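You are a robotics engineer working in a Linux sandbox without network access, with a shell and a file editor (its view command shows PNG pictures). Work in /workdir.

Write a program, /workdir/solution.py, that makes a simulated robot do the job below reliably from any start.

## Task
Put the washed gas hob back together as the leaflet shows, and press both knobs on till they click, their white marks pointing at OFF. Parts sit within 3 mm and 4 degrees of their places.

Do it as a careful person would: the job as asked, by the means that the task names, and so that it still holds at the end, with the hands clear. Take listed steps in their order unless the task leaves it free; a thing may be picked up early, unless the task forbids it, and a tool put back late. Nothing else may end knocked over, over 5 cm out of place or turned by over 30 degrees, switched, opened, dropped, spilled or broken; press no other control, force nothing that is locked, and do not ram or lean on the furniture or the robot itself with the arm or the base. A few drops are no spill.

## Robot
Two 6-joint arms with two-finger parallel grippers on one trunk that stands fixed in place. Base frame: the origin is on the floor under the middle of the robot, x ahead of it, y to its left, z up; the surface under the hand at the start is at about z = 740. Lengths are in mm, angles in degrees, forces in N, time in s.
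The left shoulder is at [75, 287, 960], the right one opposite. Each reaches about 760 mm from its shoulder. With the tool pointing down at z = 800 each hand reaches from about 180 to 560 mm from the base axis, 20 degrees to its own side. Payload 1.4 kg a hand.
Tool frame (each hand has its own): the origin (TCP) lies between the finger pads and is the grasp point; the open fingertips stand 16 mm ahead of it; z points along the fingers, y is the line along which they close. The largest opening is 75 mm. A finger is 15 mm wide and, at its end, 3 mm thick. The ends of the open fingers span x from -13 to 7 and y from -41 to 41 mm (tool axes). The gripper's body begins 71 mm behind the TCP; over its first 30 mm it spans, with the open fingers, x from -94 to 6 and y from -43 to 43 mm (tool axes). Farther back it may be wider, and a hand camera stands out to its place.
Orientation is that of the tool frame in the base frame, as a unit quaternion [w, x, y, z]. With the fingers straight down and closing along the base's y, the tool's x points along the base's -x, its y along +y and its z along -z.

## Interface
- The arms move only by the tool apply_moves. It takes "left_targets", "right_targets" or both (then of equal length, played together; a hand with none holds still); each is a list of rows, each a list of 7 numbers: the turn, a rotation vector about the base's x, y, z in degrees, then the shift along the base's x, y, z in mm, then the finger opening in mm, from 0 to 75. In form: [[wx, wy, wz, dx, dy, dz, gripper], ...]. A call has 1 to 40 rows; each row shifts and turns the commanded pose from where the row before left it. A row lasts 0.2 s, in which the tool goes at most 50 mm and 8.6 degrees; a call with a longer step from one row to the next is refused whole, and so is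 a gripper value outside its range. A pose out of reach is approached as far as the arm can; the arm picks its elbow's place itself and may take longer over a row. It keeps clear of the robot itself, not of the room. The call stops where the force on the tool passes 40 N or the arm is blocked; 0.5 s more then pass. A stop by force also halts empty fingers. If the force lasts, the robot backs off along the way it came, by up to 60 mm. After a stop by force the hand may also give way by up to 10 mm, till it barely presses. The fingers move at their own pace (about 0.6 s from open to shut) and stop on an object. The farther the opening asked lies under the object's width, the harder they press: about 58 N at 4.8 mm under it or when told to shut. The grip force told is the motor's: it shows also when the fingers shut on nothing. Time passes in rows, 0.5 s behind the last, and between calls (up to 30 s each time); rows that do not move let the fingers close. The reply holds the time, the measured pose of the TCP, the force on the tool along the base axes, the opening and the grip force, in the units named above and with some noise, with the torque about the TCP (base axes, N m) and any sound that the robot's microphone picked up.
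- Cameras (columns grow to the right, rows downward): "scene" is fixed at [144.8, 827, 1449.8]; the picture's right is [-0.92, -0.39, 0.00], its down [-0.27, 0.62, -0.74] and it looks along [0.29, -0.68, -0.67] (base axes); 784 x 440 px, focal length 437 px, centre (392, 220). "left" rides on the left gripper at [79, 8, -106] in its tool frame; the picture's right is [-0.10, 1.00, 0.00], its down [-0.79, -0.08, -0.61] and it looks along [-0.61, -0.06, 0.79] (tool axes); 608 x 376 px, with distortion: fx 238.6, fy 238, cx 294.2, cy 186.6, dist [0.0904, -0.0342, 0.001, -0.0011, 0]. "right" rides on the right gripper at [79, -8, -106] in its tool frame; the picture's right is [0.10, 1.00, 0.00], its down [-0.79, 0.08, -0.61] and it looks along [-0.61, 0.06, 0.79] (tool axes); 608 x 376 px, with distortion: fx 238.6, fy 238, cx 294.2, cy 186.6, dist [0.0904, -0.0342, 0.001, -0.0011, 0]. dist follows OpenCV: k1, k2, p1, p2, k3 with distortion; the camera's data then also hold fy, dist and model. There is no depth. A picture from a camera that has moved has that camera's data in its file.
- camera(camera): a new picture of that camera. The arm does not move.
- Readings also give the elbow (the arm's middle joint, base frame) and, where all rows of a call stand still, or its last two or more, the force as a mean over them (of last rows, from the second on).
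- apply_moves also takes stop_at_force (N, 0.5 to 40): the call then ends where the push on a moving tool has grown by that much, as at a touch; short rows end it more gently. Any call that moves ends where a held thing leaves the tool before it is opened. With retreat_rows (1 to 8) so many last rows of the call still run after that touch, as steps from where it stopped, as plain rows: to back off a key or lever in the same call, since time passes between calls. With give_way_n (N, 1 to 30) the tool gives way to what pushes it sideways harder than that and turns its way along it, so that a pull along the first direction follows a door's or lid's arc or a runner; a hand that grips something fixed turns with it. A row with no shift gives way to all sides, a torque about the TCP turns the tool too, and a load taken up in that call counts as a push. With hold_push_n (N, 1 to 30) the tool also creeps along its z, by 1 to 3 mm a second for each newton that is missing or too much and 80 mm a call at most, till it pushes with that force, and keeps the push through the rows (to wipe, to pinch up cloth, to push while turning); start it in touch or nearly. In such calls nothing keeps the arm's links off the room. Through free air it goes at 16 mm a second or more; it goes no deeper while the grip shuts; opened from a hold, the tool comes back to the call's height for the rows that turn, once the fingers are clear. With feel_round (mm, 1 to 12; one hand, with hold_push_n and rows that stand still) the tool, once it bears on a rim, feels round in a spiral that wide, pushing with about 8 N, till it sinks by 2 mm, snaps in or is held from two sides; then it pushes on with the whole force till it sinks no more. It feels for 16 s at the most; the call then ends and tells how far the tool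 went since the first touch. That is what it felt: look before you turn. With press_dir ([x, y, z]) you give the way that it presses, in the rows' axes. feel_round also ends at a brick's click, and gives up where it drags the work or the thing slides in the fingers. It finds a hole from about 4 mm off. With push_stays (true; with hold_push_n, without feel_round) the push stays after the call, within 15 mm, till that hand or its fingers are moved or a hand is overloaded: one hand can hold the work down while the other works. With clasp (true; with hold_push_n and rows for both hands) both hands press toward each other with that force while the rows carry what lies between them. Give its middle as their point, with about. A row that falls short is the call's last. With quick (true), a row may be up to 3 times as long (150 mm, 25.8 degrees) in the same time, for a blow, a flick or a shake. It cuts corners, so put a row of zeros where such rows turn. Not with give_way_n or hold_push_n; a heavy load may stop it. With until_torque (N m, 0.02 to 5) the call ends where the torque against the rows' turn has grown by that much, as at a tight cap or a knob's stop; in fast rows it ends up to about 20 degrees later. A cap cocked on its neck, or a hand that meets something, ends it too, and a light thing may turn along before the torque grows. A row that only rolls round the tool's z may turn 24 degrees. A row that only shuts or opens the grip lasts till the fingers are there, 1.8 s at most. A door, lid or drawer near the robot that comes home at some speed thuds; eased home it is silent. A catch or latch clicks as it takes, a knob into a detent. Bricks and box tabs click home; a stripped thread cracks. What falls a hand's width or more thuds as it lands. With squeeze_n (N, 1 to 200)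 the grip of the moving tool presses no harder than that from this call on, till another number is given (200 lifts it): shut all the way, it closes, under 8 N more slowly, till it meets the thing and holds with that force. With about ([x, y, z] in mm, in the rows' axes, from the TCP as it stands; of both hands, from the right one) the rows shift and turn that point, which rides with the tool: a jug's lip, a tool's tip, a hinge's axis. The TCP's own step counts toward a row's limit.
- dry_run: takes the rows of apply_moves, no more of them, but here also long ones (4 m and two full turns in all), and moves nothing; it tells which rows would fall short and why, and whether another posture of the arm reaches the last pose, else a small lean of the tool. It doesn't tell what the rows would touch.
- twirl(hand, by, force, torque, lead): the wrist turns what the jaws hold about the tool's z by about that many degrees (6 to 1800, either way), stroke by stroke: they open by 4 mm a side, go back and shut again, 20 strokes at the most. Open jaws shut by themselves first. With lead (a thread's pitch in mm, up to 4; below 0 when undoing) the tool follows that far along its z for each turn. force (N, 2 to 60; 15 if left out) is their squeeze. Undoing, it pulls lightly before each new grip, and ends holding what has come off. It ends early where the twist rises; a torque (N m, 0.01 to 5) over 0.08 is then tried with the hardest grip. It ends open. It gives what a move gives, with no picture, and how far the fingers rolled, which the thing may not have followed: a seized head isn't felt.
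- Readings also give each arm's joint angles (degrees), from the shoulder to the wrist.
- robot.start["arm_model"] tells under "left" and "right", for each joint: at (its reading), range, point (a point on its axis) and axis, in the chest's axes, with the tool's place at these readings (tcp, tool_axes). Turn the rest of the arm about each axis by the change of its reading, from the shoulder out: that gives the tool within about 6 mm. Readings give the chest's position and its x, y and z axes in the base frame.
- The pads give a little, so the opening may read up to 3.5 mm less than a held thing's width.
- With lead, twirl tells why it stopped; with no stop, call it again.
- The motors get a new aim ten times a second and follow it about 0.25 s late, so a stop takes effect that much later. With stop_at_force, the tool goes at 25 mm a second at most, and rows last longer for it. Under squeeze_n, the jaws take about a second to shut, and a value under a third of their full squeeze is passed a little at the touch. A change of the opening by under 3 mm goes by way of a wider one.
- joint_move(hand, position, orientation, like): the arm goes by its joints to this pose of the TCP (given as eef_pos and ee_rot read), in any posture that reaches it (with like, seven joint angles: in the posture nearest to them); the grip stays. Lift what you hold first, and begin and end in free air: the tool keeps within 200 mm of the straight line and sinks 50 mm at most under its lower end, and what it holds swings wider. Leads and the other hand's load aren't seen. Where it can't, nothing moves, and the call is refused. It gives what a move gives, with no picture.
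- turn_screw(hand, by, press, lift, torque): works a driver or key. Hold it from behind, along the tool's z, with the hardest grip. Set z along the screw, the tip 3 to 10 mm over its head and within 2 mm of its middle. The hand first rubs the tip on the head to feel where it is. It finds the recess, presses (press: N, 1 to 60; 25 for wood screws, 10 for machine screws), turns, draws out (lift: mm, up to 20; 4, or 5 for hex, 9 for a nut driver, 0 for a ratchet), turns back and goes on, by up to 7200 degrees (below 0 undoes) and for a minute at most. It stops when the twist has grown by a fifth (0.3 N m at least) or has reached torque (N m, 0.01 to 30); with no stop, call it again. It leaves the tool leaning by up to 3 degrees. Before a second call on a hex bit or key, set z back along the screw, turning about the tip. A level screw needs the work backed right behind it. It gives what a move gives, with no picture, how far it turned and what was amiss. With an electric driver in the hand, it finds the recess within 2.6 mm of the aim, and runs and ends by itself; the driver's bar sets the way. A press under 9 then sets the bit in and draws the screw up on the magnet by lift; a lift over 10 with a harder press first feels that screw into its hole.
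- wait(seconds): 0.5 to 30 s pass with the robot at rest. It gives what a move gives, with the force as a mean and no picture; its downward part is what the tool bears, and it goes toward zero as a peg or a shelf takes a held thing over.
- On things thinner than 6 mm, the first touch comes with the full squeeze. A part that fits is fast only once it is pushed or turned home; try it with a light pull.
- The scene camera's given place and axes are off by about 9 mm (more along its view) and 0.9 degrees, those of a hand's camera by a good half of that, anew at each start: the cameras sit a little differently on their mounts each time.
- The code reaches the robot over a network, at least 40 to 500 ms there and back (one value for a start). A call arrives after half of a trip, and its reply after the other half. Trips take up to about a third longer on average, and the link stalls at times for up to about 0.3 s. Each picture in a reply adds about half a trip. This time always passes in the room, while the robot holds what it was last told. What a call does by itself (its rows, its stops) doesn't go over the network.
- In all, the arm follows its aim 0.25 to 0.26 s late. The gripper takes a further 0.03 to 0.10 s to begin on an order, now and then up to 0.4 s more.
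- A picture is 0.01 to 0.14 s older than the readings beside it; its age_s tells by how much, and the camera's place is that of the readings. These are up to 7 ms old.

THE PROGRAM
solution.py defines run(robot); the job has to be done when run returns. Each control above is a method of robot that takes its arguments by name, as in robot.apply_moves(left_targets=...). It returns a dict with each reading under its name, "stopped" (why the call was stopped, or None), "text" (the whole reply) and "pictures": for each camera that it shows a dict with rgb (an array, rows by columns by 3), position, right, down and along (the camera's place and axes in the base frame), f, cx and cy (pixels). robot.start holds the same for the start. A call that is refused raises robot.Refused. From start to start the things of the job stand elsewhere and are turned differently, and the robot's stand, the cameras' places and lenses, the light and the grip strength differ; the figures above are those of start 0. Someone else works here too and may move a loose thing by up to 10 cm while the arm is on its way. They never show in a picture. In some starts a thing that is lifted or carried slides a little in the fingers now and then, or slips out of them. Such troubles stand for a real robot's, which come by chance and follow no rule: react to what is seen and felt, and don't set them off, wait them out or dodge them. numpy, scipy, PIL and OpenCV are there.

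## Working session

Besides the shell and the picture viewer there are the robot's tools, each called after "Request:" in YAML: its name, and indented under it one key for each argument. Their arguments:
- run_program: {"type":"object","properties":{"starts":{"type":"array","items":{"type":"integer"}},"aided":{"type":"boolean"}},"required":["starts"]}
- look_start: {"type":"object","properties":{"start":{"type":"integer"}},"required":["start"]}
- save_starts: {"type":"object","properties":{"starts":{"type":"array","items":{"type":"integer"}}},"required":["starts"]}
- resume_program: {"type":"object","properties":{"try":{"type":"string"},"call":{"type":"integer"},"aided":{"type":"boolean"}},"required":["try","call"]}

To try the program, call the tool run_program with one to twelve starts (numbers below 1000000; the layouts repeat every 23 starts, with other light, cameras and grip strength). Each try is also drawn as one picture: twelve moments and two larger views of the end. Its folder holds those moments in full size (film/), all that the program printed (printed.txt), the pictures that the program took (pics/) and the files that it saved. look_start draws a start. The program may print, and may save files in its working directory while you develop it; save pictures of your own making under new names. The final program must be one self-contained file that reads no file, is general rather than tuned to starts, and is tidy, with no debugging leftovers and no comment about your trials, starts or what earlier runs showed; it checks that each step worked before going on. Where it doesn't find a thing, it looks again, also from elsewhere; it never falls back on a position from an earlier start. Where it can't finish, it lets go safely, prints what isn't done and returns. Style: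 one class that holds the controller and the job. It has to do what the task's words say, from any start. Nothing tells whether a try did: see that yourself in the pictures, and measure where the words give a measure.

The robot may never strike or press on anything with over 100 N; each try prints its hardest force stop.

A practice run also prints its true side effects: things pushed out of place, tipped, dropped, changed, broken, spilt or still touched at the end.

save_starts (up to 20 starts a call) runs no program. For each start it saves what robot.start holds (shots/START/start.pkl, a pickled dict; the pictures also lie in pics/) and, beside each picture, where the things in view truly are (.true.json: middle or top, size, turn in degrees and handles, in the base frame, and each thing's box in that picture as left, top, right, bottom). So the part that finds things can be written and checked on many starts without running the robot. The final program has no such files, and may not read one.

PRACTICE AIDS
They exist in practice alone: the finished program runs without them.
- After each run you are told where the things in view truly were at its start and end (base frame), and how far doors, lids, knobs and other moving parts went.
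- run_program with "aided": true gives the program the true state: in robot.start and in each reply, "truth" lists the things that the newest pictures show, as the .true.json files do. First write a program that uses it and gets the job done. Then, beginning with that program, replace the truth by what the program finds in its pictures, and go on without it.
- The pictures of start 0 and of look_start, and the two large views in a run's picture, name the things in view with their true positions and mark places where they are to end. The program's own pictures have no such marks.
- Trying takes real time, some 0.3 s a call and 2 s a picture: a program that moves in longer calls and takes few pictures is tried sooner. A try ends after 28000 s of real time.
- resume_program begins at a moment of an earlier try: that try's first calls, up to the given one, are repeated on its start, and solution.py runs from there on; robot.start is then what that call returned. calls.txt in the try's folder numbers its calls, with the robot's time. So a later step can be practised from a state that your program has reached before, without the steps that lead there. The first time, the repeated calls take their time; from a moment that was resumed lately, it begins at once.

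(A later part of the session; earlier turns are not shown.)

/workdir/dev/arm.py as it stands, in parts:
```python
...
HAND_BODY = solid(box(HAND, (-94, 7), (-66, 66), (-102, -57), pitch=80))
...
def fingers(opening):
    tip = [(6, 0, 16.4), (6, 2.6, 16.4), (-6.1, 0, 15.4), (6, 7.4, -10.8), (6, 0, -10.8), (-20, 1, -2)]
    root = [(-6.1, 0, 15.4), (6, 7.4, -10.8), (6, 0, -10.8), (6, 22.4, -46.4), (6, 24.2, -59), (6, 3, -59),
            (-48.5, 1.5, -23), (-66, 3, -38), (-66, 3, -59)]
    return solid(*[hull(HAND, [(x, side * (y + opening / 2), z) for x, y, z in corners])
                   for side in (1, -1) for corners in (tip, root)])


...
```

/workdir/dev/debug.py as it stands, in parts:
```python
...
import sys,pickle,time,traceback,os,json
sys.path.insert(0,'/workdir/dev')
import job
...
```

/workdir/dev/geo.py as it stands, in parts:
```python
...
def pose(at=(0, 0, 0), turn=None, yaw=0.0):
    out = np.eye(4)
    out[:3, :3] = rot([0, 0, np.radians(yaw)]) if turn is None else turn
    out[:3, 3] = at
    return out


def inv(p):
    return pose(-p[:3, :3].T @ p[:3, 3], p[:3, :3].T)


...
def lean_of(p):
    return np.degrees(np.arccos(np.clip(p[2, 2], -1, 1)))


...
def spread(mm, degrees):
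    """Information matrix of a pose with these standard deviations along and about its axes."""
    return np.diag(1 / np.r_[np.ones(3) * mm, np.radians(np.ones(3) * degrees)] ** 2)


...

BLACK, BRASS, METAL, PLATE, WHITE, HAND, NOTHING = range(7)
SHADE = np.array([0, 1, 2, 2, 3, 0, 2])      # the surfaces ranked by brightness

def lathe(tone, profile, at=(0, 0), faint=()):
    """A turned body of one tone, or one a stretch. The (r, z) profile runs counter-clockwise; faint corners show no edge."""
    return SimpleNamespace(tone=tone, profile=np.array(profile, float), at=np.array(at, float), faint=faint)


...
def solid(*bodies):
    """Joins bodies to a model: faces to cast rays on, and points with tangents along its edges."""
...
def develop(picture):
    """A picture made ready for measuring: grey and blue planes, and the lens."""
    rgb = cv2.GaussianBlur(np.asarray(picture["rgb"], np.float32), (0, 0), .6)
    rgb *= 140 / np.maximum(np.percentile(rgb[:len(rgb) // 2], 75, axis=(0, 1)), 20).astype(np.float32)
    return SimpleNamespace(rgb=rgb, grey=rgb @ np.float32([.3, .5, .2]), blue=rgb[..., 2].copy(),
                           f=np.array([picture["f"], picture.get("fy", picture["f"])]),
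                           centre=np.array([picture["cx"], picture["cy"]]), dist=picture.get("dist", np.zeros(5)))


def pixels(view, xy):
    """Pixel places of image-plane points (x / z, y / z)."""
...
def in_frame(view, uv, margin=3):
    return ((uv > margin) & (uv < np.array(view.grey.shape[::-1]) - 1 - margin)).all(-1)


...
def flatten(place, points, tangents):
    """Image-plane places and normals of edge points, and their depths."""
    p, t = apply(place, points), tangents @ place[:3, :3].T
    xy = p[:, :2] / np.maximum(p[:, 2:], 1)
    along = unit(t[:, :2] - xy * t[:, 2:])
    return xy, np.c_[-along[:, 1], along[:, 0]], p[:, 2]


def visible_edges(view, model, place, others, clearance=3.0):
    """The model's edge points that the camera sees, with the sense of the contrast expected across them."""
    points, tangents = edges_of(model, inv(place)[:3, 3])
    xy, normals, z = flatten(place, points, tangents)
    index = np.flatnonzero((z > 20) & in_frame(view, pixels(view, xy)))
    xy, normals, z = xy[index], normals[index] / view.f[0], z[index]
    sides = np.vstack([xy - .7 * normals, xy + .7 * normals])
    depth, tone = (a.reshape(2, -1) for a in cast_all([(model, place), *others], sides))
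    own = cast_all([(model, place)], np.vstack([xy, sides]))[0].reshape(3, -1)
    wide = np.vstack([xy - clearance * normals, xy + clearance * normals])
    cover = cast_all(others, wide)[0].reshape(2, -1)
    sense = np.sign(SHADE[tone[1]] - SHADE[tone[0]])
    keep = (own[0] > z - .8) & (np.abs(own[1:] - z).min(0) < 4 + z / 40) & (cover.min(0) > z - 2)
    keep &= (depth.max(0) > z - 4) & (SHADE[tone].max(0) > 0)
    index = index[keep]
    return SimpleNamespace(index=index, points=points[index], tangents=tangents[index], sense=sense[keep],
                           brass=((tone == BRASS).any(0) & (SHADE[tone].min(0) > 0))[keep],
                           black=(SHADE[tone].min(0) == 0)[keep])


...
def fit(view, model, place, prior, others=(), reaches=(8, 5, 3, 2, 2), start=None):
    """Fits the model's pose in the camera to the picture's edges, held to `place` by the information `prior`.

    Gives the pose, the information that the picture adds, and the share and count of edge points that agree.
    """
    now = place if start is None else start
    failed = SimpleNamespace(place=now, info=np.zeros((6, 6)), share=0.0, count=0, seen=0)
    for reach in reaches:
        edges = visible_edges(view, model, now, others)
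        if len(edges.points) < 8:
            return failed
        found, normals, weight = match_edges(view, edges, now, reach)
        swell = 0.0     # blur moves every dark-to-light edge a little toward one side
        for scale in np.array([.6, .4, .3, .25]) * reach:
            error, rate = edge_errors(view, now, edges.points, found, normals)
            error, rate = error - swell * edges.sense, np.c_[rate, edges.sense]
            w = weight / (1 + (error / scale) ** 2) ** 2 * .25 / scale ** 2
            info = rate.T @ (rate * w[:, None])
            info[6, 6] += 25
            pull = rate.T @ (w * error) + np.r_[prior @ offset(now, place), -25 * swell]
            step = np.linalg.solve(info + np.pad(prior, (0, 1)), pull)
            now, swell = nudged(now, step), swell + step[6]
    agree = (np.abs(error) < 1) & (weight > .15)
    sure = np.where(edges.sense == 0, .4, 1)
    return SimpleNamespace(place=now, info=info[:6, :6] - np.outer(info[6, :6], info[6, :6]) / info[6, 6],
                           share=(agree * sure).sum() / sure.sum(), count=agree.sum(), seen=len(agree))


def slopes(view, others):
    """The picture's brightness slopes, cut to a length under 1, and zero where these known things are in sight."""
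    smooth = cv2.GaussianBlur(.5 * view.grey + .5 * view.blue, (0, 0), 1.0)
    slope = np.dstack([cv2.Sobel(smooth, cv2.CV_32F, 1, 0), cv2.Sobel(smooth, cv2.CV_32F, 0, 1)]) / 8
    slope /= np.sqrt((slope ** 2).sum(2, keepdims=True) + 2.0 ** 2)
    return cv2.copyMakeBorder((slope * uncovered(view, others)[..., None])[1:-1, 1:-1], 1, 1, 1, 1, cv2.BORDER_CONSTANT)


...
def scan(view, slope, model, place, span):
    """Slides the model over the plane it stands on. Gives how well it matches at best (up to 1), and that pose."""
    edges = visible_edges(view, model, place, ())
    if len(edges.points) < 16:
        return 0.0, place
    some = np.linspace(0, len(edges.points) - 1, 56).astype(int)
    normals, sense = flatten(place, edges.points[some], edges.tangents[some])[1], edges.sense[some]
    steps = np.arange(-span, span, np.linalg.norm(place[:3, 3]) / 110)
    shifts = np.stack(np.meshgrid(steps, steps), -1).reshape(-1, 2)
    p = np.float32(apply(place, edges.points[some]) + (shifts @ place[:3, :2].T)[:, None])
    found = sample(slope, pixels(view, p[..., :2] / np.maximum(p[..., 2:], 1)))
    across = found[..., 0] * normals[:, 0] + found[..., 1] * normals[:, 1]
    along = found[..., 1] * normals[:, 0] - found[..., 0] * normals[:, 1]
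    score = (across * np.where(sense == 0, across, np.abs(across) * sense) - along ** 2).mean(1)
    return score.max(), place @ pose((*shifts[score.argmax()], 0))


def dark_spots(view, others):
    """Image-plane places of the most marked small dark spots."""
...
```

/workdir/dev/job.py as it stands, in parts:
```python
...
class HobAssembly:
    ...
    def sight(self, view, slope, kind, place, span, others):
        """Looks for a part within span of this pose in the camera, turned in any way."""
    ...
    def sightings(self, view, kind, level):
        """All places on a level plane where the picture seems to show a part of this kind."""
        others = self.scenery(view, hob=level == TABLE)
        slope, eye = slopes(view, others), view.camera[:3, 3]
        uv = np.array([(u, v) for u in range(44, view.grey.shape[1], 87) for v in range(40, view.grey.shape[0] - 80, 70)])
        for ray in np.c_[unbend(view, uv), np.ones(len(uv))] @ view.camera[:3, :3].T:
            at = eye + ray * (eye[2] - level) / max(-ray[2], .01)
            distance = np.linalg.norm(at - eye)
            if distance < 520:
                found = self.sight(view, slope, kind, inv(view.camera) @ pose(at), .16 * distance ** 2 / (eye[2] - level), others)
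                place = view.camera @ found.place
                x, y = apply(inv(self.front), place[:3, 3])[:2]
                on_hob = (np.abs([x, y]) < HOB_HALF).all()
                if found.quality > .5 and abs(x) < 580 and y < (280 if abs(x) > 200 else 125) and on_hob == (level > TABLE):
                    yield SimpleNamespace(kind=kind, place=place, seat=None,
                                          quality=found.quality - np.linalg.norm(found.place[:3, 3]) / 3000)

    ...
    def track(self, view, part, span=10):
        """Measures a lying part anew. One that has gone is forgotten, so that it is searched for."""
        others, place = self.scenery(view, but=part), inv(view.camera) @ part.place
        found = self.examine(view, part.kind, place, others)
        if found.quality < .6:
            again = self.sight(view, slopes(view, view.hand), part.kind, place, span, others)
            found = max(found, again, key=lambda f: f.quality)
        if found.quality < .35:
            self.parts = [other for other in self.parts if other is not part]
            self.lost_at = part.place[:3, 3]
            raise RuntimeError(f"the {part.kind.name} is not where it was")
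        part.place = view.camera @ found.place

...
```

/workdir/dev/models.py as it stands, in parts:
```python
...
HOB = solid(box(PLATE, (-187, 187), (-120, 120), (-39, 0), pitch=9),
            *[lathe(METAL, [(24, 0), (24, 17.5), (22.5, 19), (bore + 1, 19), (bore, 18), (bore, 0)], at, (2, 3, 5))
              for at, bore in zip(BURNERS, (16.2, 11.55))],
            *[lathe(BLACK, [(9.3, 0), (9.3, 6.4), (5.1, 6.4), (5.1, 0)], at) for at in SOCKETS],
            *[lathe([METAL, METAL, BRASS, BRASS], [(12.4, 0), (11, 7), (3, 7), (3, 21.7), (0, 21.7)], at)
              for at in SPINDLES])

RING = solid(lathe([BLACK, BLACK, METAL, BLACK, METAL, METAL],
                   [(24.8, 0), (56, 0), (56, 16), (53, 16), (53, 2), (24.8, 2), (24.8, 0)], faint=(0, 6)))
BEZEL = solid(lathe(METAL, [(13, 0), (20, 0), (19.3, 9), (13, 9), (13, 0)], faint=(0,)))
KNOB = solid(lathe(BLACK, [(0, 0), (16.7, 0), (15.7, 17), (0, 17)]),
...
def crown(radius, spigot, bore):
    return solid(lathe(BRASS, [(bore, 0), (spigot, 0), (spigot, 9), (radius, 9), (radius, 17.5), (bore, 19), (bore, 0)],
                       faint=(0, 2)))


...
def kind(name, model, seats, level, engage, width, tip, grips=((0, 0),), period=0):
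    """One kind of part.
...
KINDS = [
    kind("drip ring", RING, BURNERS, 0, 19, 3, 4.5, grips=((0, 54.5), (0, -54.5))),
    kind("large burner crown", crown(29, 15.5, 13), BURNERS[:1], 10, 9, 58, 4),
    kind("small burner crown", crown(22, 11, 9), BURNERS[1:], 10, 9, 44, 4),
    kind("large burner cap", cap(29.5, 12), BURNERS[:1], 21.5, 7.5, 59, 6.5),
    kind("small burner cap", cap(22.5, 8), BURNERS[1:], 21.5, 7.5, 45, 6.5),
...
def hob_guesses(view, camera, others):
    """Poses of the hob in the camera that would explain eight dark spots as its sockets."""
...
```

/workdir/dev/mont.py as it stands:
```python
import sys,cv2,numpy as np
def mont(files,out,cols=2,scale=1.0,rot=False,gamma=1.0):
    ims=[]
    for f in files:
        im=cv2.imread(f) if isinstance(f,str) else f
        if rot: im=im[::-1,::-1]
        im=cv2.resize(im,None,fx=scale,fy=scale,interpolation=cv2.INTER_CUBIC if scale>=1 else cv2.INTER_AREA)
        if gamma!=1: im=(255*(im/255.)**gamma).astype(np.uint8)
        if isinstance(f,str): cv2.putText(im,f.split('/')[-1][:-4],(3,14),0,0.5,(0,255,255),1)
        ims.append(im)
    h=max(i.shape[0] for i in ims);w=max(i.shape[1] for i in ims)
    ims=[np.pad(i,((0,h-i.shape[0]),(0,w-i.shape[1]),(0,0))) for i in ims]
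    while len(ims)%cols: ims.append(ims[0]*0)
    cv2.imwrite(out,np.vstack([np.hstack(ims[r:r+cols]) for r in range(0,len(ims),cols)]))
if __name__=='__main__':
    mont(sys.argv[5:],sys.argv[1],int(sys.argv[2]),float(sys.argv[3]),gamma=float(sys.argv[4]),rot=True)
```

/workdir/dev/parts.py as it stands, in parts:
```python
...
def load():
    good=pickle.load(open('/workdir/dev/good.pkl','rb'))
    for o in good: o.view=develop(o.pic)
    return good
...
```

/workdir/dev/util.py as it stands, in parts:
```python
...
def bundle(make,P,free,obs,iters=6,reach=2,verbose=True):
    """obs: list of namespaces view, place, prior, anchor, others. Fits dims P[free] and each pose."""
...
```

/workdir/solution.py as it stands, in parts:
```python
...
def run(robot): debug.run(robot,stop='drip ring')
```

```bash
cd /workdir; cat runs/008_start3/log.txt; grep -v cross runs/008_start21/log.txt; python dev/mont.py /tmp/a.png 4 .65 .8 runs/008_start21/v/0*.png
```

```text
1 2   cross left [ 290.  350. 1010.] err [2.9 0.8 0.2]
2 4   cross right [ 290. -350. 1010.] err [1.6 0.9 2.1]
3 8   cross left [ 390.  120. 1010.] err [-2.6  3.4 -1. ]
4 8 look 1 left hob 0.90 851 innov [-5.3 -2.3 6.7 | -0.6 2.1 0.3]
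5 13   cross left [458.6  71.3 927. ] err [0.9 0.8 2.4]
6 13 look 2 left hob 0.89 671 innov [-0.5 0.1 -0.0 | -0.0 0.2 -0.1]
7 17   cross left [431.2  79.  891. ] err [ 2.5 -0.6 -0.9]
8 17 look 3 left hob 0.92 729 innov [0.8 -0.4 0.4 | 0.2 0.1 0.3]
9 20   cross left [426.9  65.5 926.2] err [-0.1 -0.1  0.3]
10 20 look 4 left hob 0.88 737 innov [-0.4 0.7 -0.4 | -0.1 -0.0 -0.0]
11 24   cross left [274.6 155.7 925.3] err [-0.4  0.6  2.3]
12 24 look 5 left hob 0.94 473 innov [0.2 -0.3 0.4 | 0.1 -0.0 -0.0]
13 28   cross left [311.1 351.6 925.3] err [-0.9  0.8  1.3]
14 28 look 6 left hob 0.90 435 innov [0.6 -0.9 0.8 | 0.6 0.1 -0.1]
15 32   cross left [513.9 333.8 917.8] err [-1.   2.3  0.1]
16 32 look 7 left hob 0.88 299 innov [-0.0 -0.6 -0.1 | 0.0 0.1 -0.0]
16 32   found large burner cap [284.4 181.9 739.5] yaw -4 q 0.90
16 32   found hob knob [287.   79.9 739.9] yaw 78 q 0.89
16 32   found pan support [642.7 337.  741.3] yaw -22 q 0.88
16 32   found hob knob [ 341.6 -288.8  739.7] yaw -46 q 0.84
16 32   found pan support [ 501.2 -372.4  739.5] yaw -32 q 0.81
16 32   found small burner cap [ 265.2 -170.8  739.8] yaw 0 q 0.72
16 32   found knob bezel [306.3 -60.1 740.2] yaw 0 q 0.70
16 32   found knob bezel [296.3   5.8 740.2] yaw -0 q 0.69
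16 32   found large burner crown [ 265.5 -261.   740.1] yaw 0 q 0.58
16 32   found drip ring [452.6 353.7 740.1] yaw 3 q 0.46
16 32   found small burner crown [311.5 296.7 740.3] yaw 0 q 0.42
16 32 collect 40.6s missing ['drip ring']
17 65   cross left [ 290.   350.3 1010. ] err [2.  0.5 0.4]
18 69   cross right [ 390. -120. 1010.] err [-1.   0.4 -4.3]
19 69 look 8 right hob 0.88 834 innov [3.6 -16.0 2.8 | 2.1 2.2 0.5]
20 74   cross right [453.8 -70.2 926.5] err [1.8 1.6 1.9]
21 74 look 9 right hob 0.88 589 innov [-0.5 0.9 -0.7 | -0.1 0.5 0.2]
22 78   cross right [416.2 -74.3 890.4] err [0.9 0.8 1.3]
23 78 look 10 right hob 0.93 749 innov [0.1 -0.0 0.6 | 0.0 0.2 -0.3]
24 81   cross right [418.1 -56.4 925.7] err [-2.1 -2.2 -1.5]
25 81 look 11 right hob 0.87 699 innov [-0.8 -0.3 -0.4 | 0.1 -0.1 -0.0]
26 85   cross right [ 254.7 -116.9  924.8] err [2.  1.  2.4]
27 85 look 12 right hob 0.90 509 innov [-0.4 0.0 -0.4 | 0.0 -0.1 -0.1]
28 89   cross right [ 264.1 -318.1  928.8] err [-1.3 -0.4  1.1]
29 89 look 13 right hob 0.93 407 innov [0.1 0.7 -0.1 | -0.3 -0.0 0.1]
30 92   cross right [ 443.2 -340.6  917.3] err [-0.5 -0.4 -1. ]
31 92 look 14 right hob 0.92 423 innov [0.9 0.4 0.5 | -0.0 0.1 0.1]
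31 92 collect 1.4s missing ['drip ring']
31 92 INSTALL drip ring 0
31 92 END real 88s
31 92 left [-0.01, 0.36, 0.24, 2.25, -0.24, 0.7, 0.0, 0.19, 0.01, 0.19, -0.2, 0.0, -0.15, 0.01, -0.01, -0.03, -0.06, -0.02] [20.  -4.2 -4.5] [ 0.  -1.1 -0.7] [-5.8 -4.3  0.7] -4.150658068470021
31 92 right [0.0, 0.29, 0.15, 2.94, -0.96, -0.5, 0.0, 0.2, 0.07, 0.26, -0.04, 0.0, -0.18, -0.0, -0.01, -0.05, -0.09, -0.03] [12.2 -3.9 -4.1] [ 0.2 -1.  -0.5] [-1.  -0.   5.7] -3.6123730303418804
4 9 look 1 left hob 0.91 843 innov [1.4 -20.4 -3.3 | -4.7 -0.7 2.4]
6 14 look 2 left hob 0.93 688 innov [7.0 18.3 -3.1 | -1.2 -1.2 0.4]
8 17 look 3 left hob 0.93 759 innov [0.6 -0.3 0.1 | 0.1 0.4 0.4]
10 20 look 4 left hob 0.91 768 innov [-0.1 0.8 0.2 | -0.2 0.1 -0.1]
12 24 look 5 left hob 0.89 433 innov [-1.4 -1.6 0.1 | 0.3 -0.3 -0.0]
14 27 look 6 left hob 0.92 461 innov [0.5 -0.1 -0.0 | 0.2 -0.0 -0.0]
16 31 look 7 left hob 0.92 482 innov [0.0 0.8 -0.4 | -0.2 -0.0 -0.1]
16 31   found pan support [612.4 329.7 740. ] yaw -24 q 0.91
16 31   found hob knob [471.5 -42.3 739.9] yaw 83 q 0.87
16 31   found large burner cap [433.  186.9 739.6] yaw -3 q 0.86
16 31   found pan support [ 747.3 -307.1  740.2] yaw -16 q 0.82
16 31   found hob knob [ 605.2 -265.5  739.3] yaw -129 q 0.78
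16 31   found small burner cap [ 501.2 -133.2  739.6] yaw -1 q 0.74
16 31   found knob bezel [408.8 -76.5 740.2] yaw 0 q 0.73
16 31   found large burner crown [ 447.1 -252.8  740.7] yaw -0 q 0.67
16 31   found knob bezel [426.4  50.3 739.9] yaw 0 q 0.65
16 31   found drip ring [397.  396.2 739.8] yaw -2 q 0.50
16 31   found drip ring [ 576.4 -374.7  740.1] yaw -1 q 0.36
16 31 collect 36.3s missing ['small burner crown']
19 69 look 8 right hob 0.38 311 innov [0.0 0.0 0.0 | 0.0 0.0 0.0]
21 72 look 9 right hob 0.21 206 innov [0.0 0.0 0.0 | 0.0 0.0 0.0]
23 75 look 10 right hob 0.40 287 innov [0.0 0.0 0.0 | 0.0 0.0 0.0]
25 79 look 11 right hob 0.92 875 innov [6.2 -25.6 4.8 | 0.5 3.0 -5.4]
27 83 look 12 right hob 0.92 683 innov [-1.6 9.8 4.8 | -0.7 1.4 0.6]
29 88 look 13 right hob 0.92 705 innov [-2.0 2.1 1.3 | -0.2 0.0 -0.2]
31 91 look 14 right hob 0.91 723 innov [-0.6 -0.6 0.1 | -0.0 -0.0 0.0]
33 94 look 15 right hob 0.90 387 innov [-0.4 -0.5 -0.4 | 0.1 -0.0 0.1]
35 98 look 16 right hob 0.90 517 innov [1.9 3.3 -0.6 | -0.5 0.0 0.1]
37 101 look 17 right hob 0.87 296 innov [-1.0 0.5 -0.6 | -0.0 -0.0 0.1]
37 101   found small burner crown [435.2 267.1 740. ] yaw 0 q 0.37
37 101 collect 2.0s missing []
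37 101 INSTALL drip ring 0
37 101 END real 91s
37 101 left [0.19, -0.34, -0.15, 0.2, 2.9, -6.5, 0.0, 0.39, 0.02, 0.12, -0.3, 0.0, -0.13, -0.0, -0.01, 0.01, -0.01, -0.0] [-23.7 -58.   -3.7] [-0.2 -0.6  4.2] [-2.8 -0.5 -2.5] -3.4394968364937166
37 101 right [0.01, 0.49, -1.4, 5.37, -1.9, -0.54, 0.0, 0.43, -0.21, -0.02, 0.04, 0.0, -0.17, 0.01, 0.03, -0.04, -0.08, -0.03] [ 43.7 -46.7  -9.2] [ 0.1 -0.7  5.8] [ 0.9  1.  -0.5] -5.182578125257565
```

View /tmp/a.png

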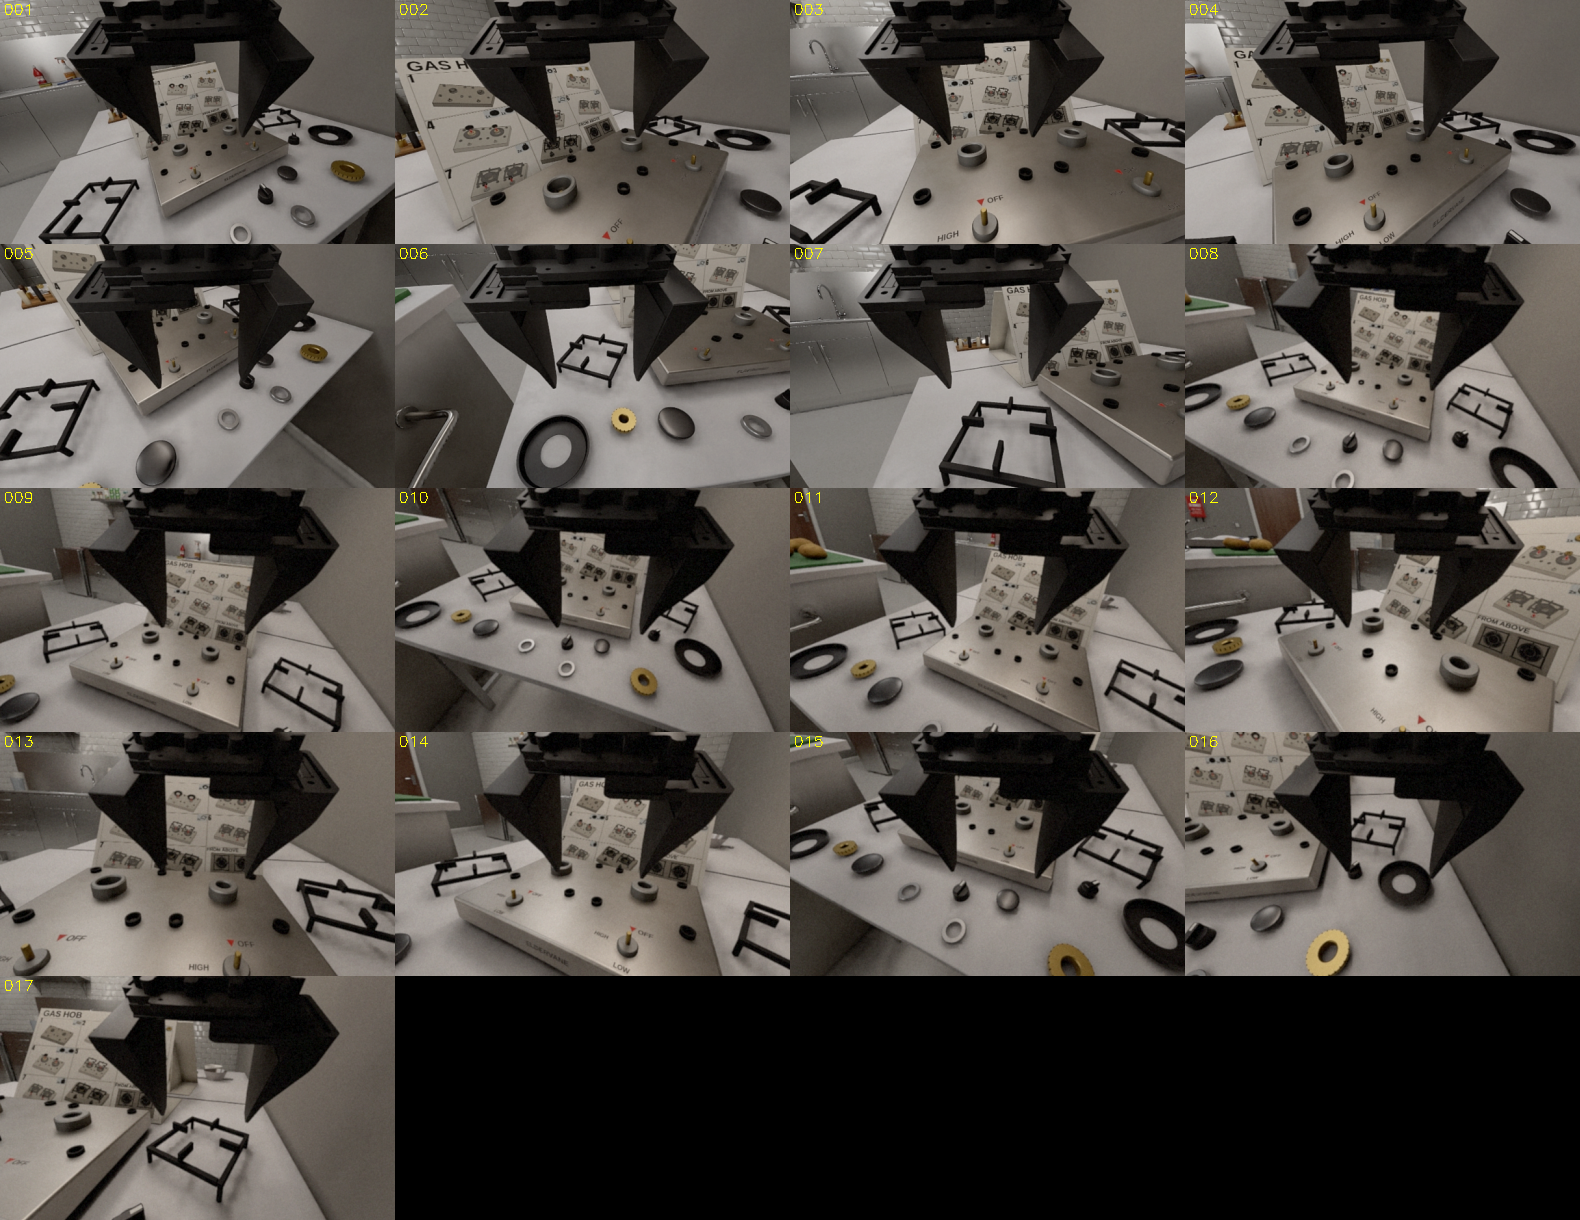

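```bash
cd /workdir; cat > dev/off.py <<'E'
"""Offline access to the views that debug.py saved."""
import sys,glob,pickle; sys.path.insert(0,'/workdir/dev')
from job import *
from util import draw,fitsize,bundle
from mont import mont
np.set_printoptions(precision=2,suppress=True,linewidth=200)
def view(run,n):
    f=f'/workdir/runs/{run}/v/%03d'%n; d=pickle.load(open(f+'.pkl','rb')); rgb=cv2.imread(f+'.png')[...,::-1]
    v=develop({**d['lens'],'rgb':rgb}); v.raw=rgb; v.d=d; v.camera=d['camera']; v.tool=d['tool']; v.n=n; v.run=run
    v.hand=[(fingers(round(d['width']*2)/2),v.tool),(HAND_BODY,v.tool)]
    v.hobthing=[(HOB,inv(v.camera)@d['hob'])] if d['hob'] is not None else []
    v.things=[(KINDS[k].model,inv(v.camera)@p) for k,p,_,_ in d['parts']]
    return v
def views(run): return [view(run,int(f[-7:-4])) for f in sorted(glob.glob(f'/workdir/runs/{run}/v/[0-9]*.pkl'))]
def state(run,i=0): return pickle.load(open(sorted(glob.glob(f'/workdir/runs/{run}/v/state*.pkl'),key=lambda f:int(f.split('state')[-1][:-4]))[i],'rb'))
def crop(v,place,r,size=300,things=None,gamma=.7,others=()):
    uv=pixels(v,place[:2,3]/place[2,3]); s=r*240/place[2,3]+5; k=size/(2*s)
    im=(255*np.clip(v.rgb/200,0,1)**gamma).astype('u1')[...,::-1].copy()
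    A=np.array([[-k,0,size/2+k*uv[0]],[0,-k,size/2+k*uv[1]]]); im=cv2.warpAffine(im,A,(size,size),flags=cv2.INTER_CUBIC)
    for i,(m,p) in enumerate(things or []):
        e=visible_edges(v,m,p,list(others)+[t for j,t in enumerate(things) if j!=i])
        if len(e.points):
            for q,sn in zip(pixels(v,flatten(p,e.points,e.tangents)[0])@A[:,:2].T+A[:,2],e.sense): cv2.circle(im,(int(q[0]*8),int(q[1]*8)),9,(0,255,0) if sn else (255,0,255),-1,shift=3)
    cv2.putText(im,str(v.n),(3,14),0,.5,(0,255,255),1); return im
E
cat > /tmp/v.py <<'E'
from sys import path; path.insert(0,'/workdir/dev')
from off import *
ims=[]
for run in('008_start3','008_start21'):
    st=state(run)
    for v in views(run)[2:]:
        for p in st['parts']:
            if p['kind']==0:
                pl=inv(v.camera)@p['place']
                if pl[2,3]>50 and np.linalg.norm(pl[:3,3])<560 and in_frame(v,pixels(v,pl[:2,3]/pl[2,3]),20): ims.append(crop(v,pl,70,390))
mont(ims[:12],'/tmp/a.png',4)
E
python /tmp/v.py
```

```text
(no output)
```

View /tmp/a.png

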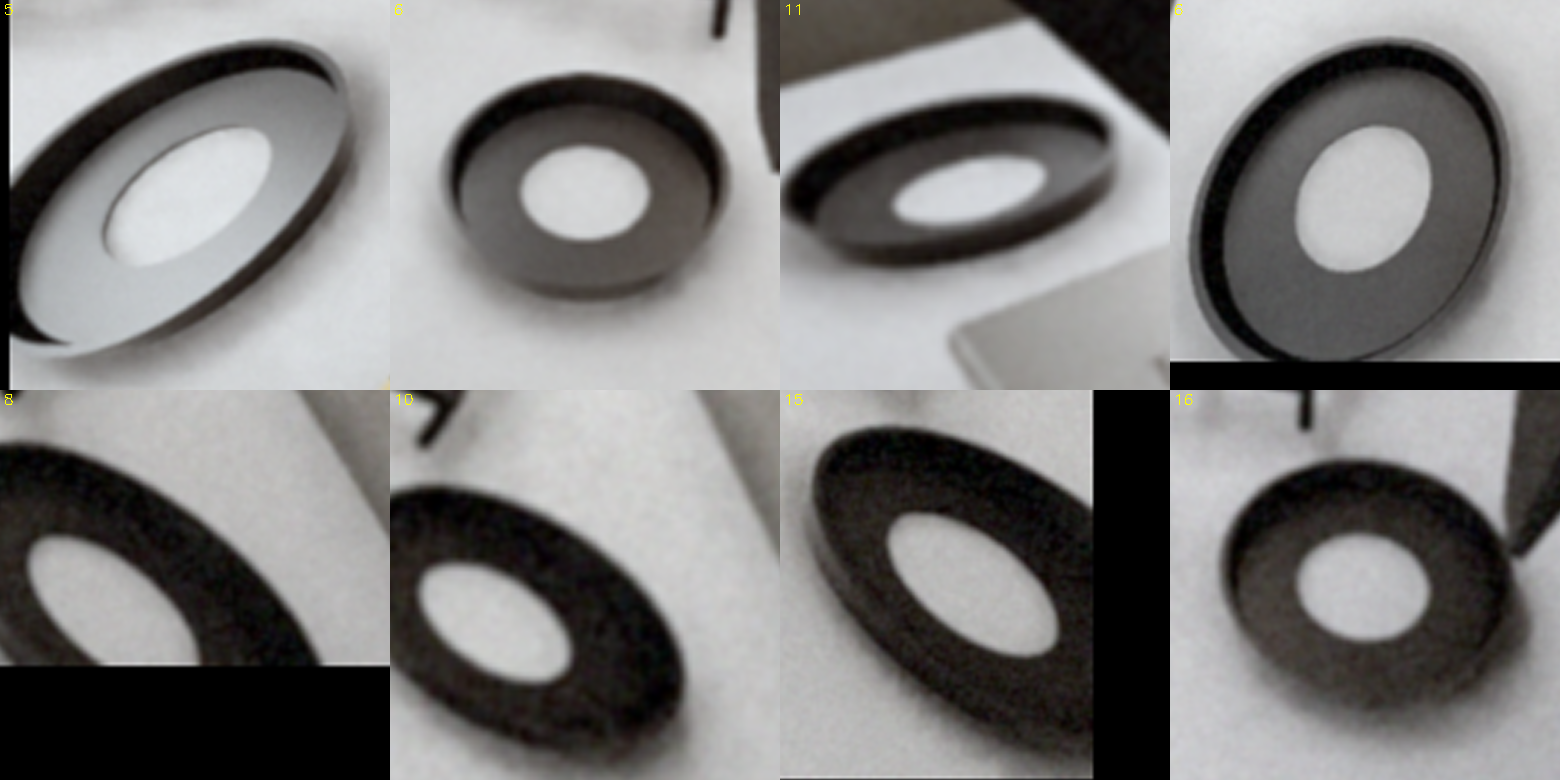

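```bash
cd /workdir; python - <<'E'
s=open('dev/geo.py').read()
s=s.replace('''BLACK, BRASS, METAL, PLATE, WHITE, HAND, NOTHING = range(7)
SHADE = np.array([0, 1, 2, 2, 3, 0, 2])      # the surfaces ranked by brightness''','''BLACK, GLOSS, BRASS, METAL, PLATE, WHITE, HAND, NOTHING = range(8)
SHADE = np.array([0, 1, 1, 2, 2, 3, 0, 2])      # the surfaces ranked by brightness''')
s=s.replace('''                           brass=((tone == BRASS).any(0) & (SHADE[tone].min(0) > 0))[keep],
                           black=(SHADE[tone].min(0) == 0)[keep])''','''                           brass=((tone == BRASS).any(0) & (SHADE[tone].min(0) > 0))[keep],
                           sure=np.where((sense == 0) | (SHADE[tone].max(0) < 2), .3, 1)[keep])''')
s=s.replace('''    sure = np.where(edges.sense == 0, .4, 1)
''','')
s=s.replace("share=(agree * sure).sum() / sure.sum()","share=np.average(agree, weights=edges.sure)")
s=s.replace('''    score = (across * np.where(sense == 0, across, np.abs(across) * sense) - along ** 2).mean(1)
''','''    score = np.average(across * np.where(sense == 0, across, np.abs(across) * sense) - along ** 2, 1, edges.sure[some])
''')
open('dev/geo.py','w').write(s)
E
cat > /tmp/v.py <<'E'
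from sys import path; path.insert(0,'/workdir/dev')
from off import *
def ring(P): return solid(lathe([BLACK,BLACK,GLOSS,BLACK,GLOSS,BLACK],[(P['ri'],0),(P['rb'],0),(P['ro'],P['h']),(P['rt'],P['h']),(P['rf'],P['zf']),(P['ri'],P['zf']),(P['ri'],0)],faint=(0,6)))
def crown(P): return solid(lathe(BRASS,[(P['ri'],0),(P['rs'],0),(P['rs'],P['zs']),(P['ro'],P['zs']),(P['ro'],P['h']),(P['ri'],P['h']),(P['ri'],0)],faint=(0,2)))
def cap(P): return solid(lathe(BLACK,[(0,0),(P['rs'],0),(P['rs'],P['zs']),(P['ro'],P['zs']),(P['ro'],P['ze']),(P['ro']*.6,P['h']-.7),(0,P['h'])],faint=(2,5)))
def bezel(P): return solid(lathe(METAL,[(P['ri'],0),(P['rb'],0),(P['ro'],P['h']),(P['ri'],P['h']),(P['ri'],0)],faint=(4,)))
J={0:(ring,dict(ri=24.8,rb=55.,ro=56.,h=16.,rt=53.,rf=52.,zf=2.),None),1:(crown,dict(ri=13.,rs=15.5,zs=9.,ro=29.,h=19.),None),2:(crown,dict(ri=9.,rs=11.,zs=9.,ro=22.,h=19.),None),
 3:(cap,dict(rs=12.,zs=7.5,ro=29.5,ze=14.5,h=16.5),['zs','ro','ze']),4:(cap,dict(rs=8.,zs=7.5,ro=22.5,ze=14.5,h=16.5),['zs','ro','ze']),6:(bezel,dict(ri=13.,rb=20.,ro=19.3,h=9.),None)}
V=[(v,state(run)) for run in('008_start3','008_start21') for v in views(run)[2:] if not(run.endswith('21') and 8<=v.n<=12)]
ims=[]
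for k,(mk,P,free) in J.items():
    obs=[]
    for v,st in V:
        for p in st['parts']:
            if p['kind']==k:
                pl=inv(v.camera)@pose((*p['place'][:2,3],740))
                if pl[2,3]>50 and np.linalg.norm(pl[:3,3])<420 and in_frame(v,pixels(v,pl[:2,3]/pl[2,3]),20):
                    pr=spread((5,5,.5),(.3,.3,5)); f=fit(v,mk(P),pl,pr,v.hand+v.hobthing,(6,4,3,2))
                    if f.seen>50: obs.append(SimpleNamespace(view=v,place=f.place,anchor=pl,prior=pr,others=v.hand+v.hobthing))
    obs.sort(key=lambda o:np.linalg.norm(o.place[:3,3])); print(KINDS[k].name); bundle(mk,P,free or list(P),obs)
    ims+=[crop(o.view,o.place,KINDS[k].radius*1.2,260,[(mk(P),o.place)],others=o.others) for o in (obs*3)[:3]]
mont(ims,'/tmp/a.png',6)
for k in(5,7):
    Z=[]
    for v,st in V:
        for p in st['parts']:
            if p['kind']==k:
                pl=inv(v.camera)@p['place']
                if pl[2,3]>50 and np.linalg.norm(pl[:3,3])<400:
                    f=fit(v,KINDS[k].model,pl,spread(5,(.5,.5,5)),v.hand+v.hobthing)
                    if f.share>.7 and f.count>70: Z.append((v.camera@f.place)[2,3])
    print(k,np.array(Z),np.median(Z))
E
python /tmp/v.py
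```

```text
drip ring
rms 0.25 ri=25.03(0.07) rb=54.88(0.23) ro=55.45(0.08) h=17.49(0.29) rt=52.39(0.09) rf=48.61(0.10) zf=5.12(0.31) shares 0.88 0.62 0.74 0.73 0.62
large burner crown
rms 0.35 ri=12.68(0.10) rs=15.50(0.71) zs=9.93(0.60) ro=29.63(0.10) h=21.89(0.45) shares 0.74 0.70
small burner crown
rms 0.36 ri=8.91(0.15) rs=11.00(0.71) zs=10.51(0.55) ro=22.52(0.13) h=19.00(0.53) shares 0.65 0.29
large burner cap
rms 0.21 zs=8.15(0.52) ro=29.31(0.09) ze=14.39(0.50) shares 1.00 1.00 0.97 0.74
small burner cap
rms 0.25 zs=7.15(0.50) ro=22.21(0.09) ze=14.63(0.48) shares 1.00 0.89 0.89 0.88
knob bezel
rms 0.25 ri=13.00(0.05) rb=20.12(0.09) ro=18.97(0.05) h=8.75(0.17) shares 0.88 0.82 0.91 0.91 0.81 0.84 0.87 0.78 0.87 0.76
5 [741.44 738.69 740.84 740.39 739.96 740.33] 740.3608188459889
7 [739.45 738.79 739.5  739.37 738.38 736.54 737.13 739.17] 738.9778406670799
```

View /tmp/a.png

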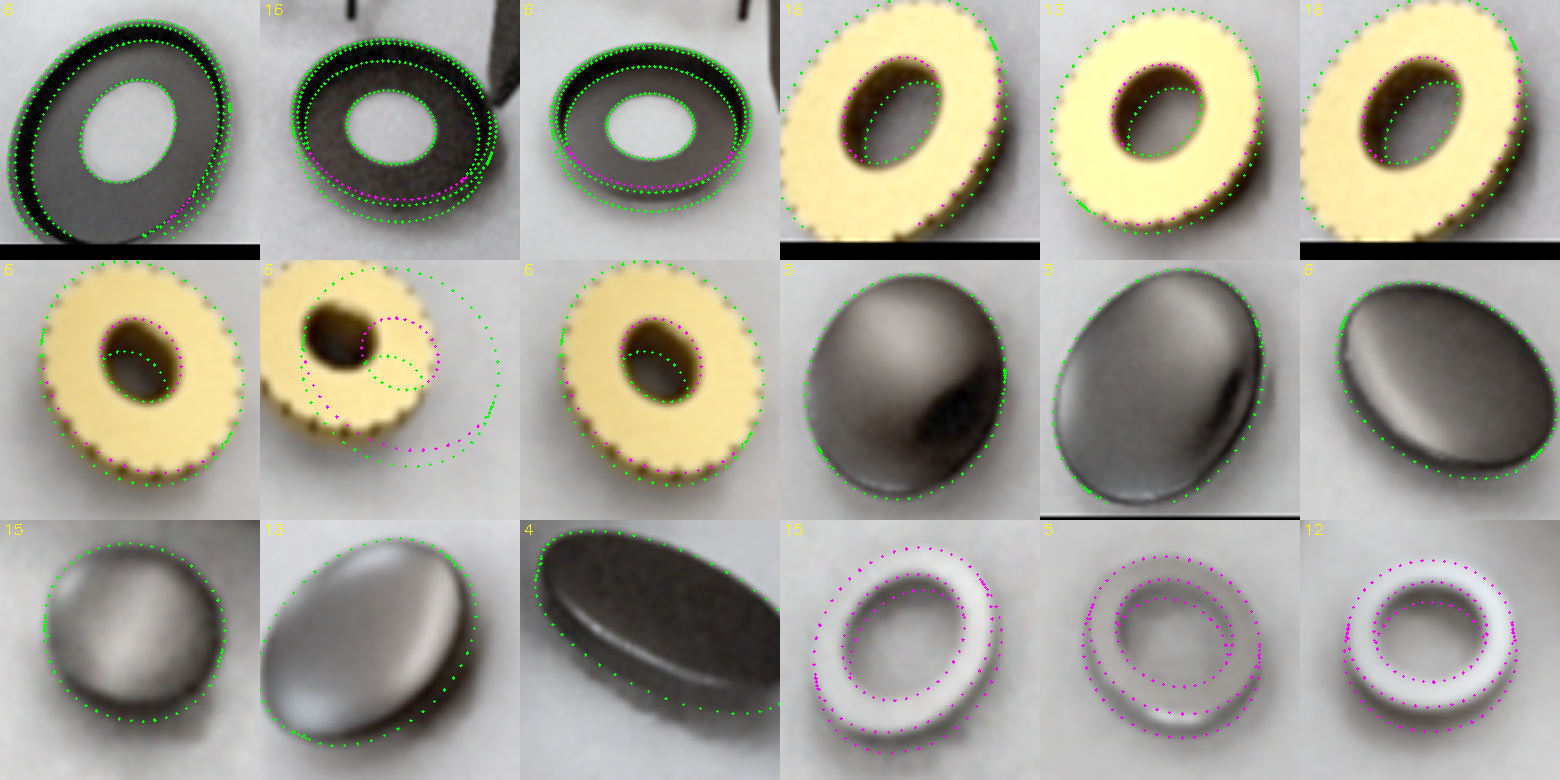

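```bash
cd /workdir; python - <<'E'
s=open('dev/geo.py').read()
s=s.replace('''    return SimpleNamespace(rgb=rgb, grey=rgb @ np.float32([.3, .5, .2]), blue=rgb[..., 2].copy(),''','''    return SimpleNamespace(rgb=rgb, grey=rgb @ np.float32([.3, .5, .2]), blue=rgb @ np.float32([-.6, -.15, 1]),''')
s=s.replace('''    """A picture made ready for measuring: grey and blue planes, and the lens."""''','''    """A picture made ready for measuring: a grey plane, one in which even gleaming brass is dark, and the lens."""''')
s=s.replace('''def slopes(view, others):
    """The picture's brightness slopes, cut to a length under 1, and zero where these known things are in sight."""
    smooth = cv2.GaussianBlur(.5 * view.grey + .5 * view.blue, (0, 0), 1.0)''','''def slopes(view, others, brass):
    """The picture's brightness slopes, cut to a length under 1, and zero where these known things are in sight."""
    smooth = cv2.GaussianBlur(view.blue if brass else view.grey, (0, 0), 1.0)''')
open('dev/geo.py','w').write(s)
s=open('dev/job.py').read()
s=s.replace("slopes(view, others), view","slopes(view, others, kind.brass), view").replace("slopes(view, view.hand),","slopes(view, view.hand, part.kind.brass),")
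open('dev/job.py','w').write(s)
s=open('dev/models.py').read()
s=s.replace('''RING = solid(lathe([BLACK, BLACK, METAL, BLACK, METAL, METAL],
                   [(24.8, 0), (56, 0), (56, 16), (53, 16), (53, 2), (24.8, 2), (24.8, 0)], faint=(0, 6)))''','''RING = solid(lathe([BLACK, BLACK, GLOSS, BLACK, GLOSS, BLACK],
                   [(25, 0), (53, 0), (55.8, 16), (52.7, 16), (49, 3), (25, 2.5), (25, 0)], faint=(6,)))''')
s=s.replace("[(13, 0), (20, 0), (19.3, 9), (13, 9), (13, 0)]","[(13, 0), (20, 0), (19, 9), (13, 9), (13, 0)]")
s=s.replace("(radius, 17.5), (bore, 19)","(radius, 19), (bore, 19)").replace("crown(29, 15.5, 13)","crown(29, 15.5, 12.8)")
open('dev/models.py','w').write(s)
E
cat > /tmp/v.py <<'E'
from sys import path; path.insert(0,'/workdir/dev')
from off import *
ims=[]
for n in(8,9,10,11):
    v=view('008_start21',n); im=v.raw[...,::-1].copy()
    for i,u in enumerate(pixels(v,dark_spots(v,v.hand))): cv2.circle(im,tuple(int(a) for a in u),5,(0,255,0),1)
    G=hob_guesses(v,v.camera,v.hand)
    print(n,[ (round(fit(v,HOB,g,spread(20,6),v.hand).share,2),(v.camera@g)[:3,3].round(),round(lean_of(v.camera@g))) for g in G])
    ims.append(im[::-1,::-1])
mont(ims,'/tmp/a.png',2,1.3)
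E
python /tmp/v.py
```

```text
8 [(np.float64(0.44), array([594.,  23., 821.]), 3), (np.float64(0.32), array([522.,  24., 825.]), 3), (np.float64(0.34), array([584., 310., 793.]), 3), (np.float64(0.37), array([645., 272., 796.]), 3), (np.float64(0.37), array([516.,  18., 831.]), 4), (np.float64(0.43), array([587.,  18., 826.]), 4), (np.float64(0.4), array([719., 304., 735.]), 3), (np.float64(0.31), array([669., 252., 733.]), 3)]
9 [(np.float64(0.29), array([542.,  34., 811.]), 6), (np.float64(0.3), array([614.,  27., 806.]), 6), (np.float64(0.44), array([605.,  19., 816.]), 6), (np.float64(0.49), array([533.,  16., 822.]), 6), (np.float64(0.27), array([619.,  39., 802.]), 3), (np.float64(0.28), array([547.,  40., 805.]), 3), (np.float64(0.29), array([535., -94., 816.]), 5), (np.float64(0.22), array([ 606., -100.,  812.]), 5)]
10 [(np.float64(0.47), array([593.,  25., 819.]), 2), (np.float64(0.41), array([521.,  26., 820.]), 2), (np.float64(0.41), array([521.,  26., 820.]), 2), (np.float64(0.47), array([593.,  25., 819.]), 2), (np.float64(0.25), array([441., -63., 764.]), 4), (np.float64(0.25), array([513., -68., 759.]), 4), (np.float64(0.33), array([440., -63., 758.]), 3), (np.float64(0.29), array([512., -67., 762.]), 3)]
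11 [(np.float64(0.94), array([656.,   7., 790.]), 0), (np.float64(0.72), array([728.,  15., 791.]), 0), (np.float64(0.72), array([728.,  15., 791.]), 0), (np.float64(0.94), array([656.,   7., 790.]), 0), (np.float64(0.54), array([ 804., -106.,  792.]), 3), (np.float64(0.56), array([795., -34., 792.]), 3), (np.float64(0.45), array([529.,  -6., 796.]), 5), (np.float64(0.45), array([600.,   1., 790.]), 5)]
```

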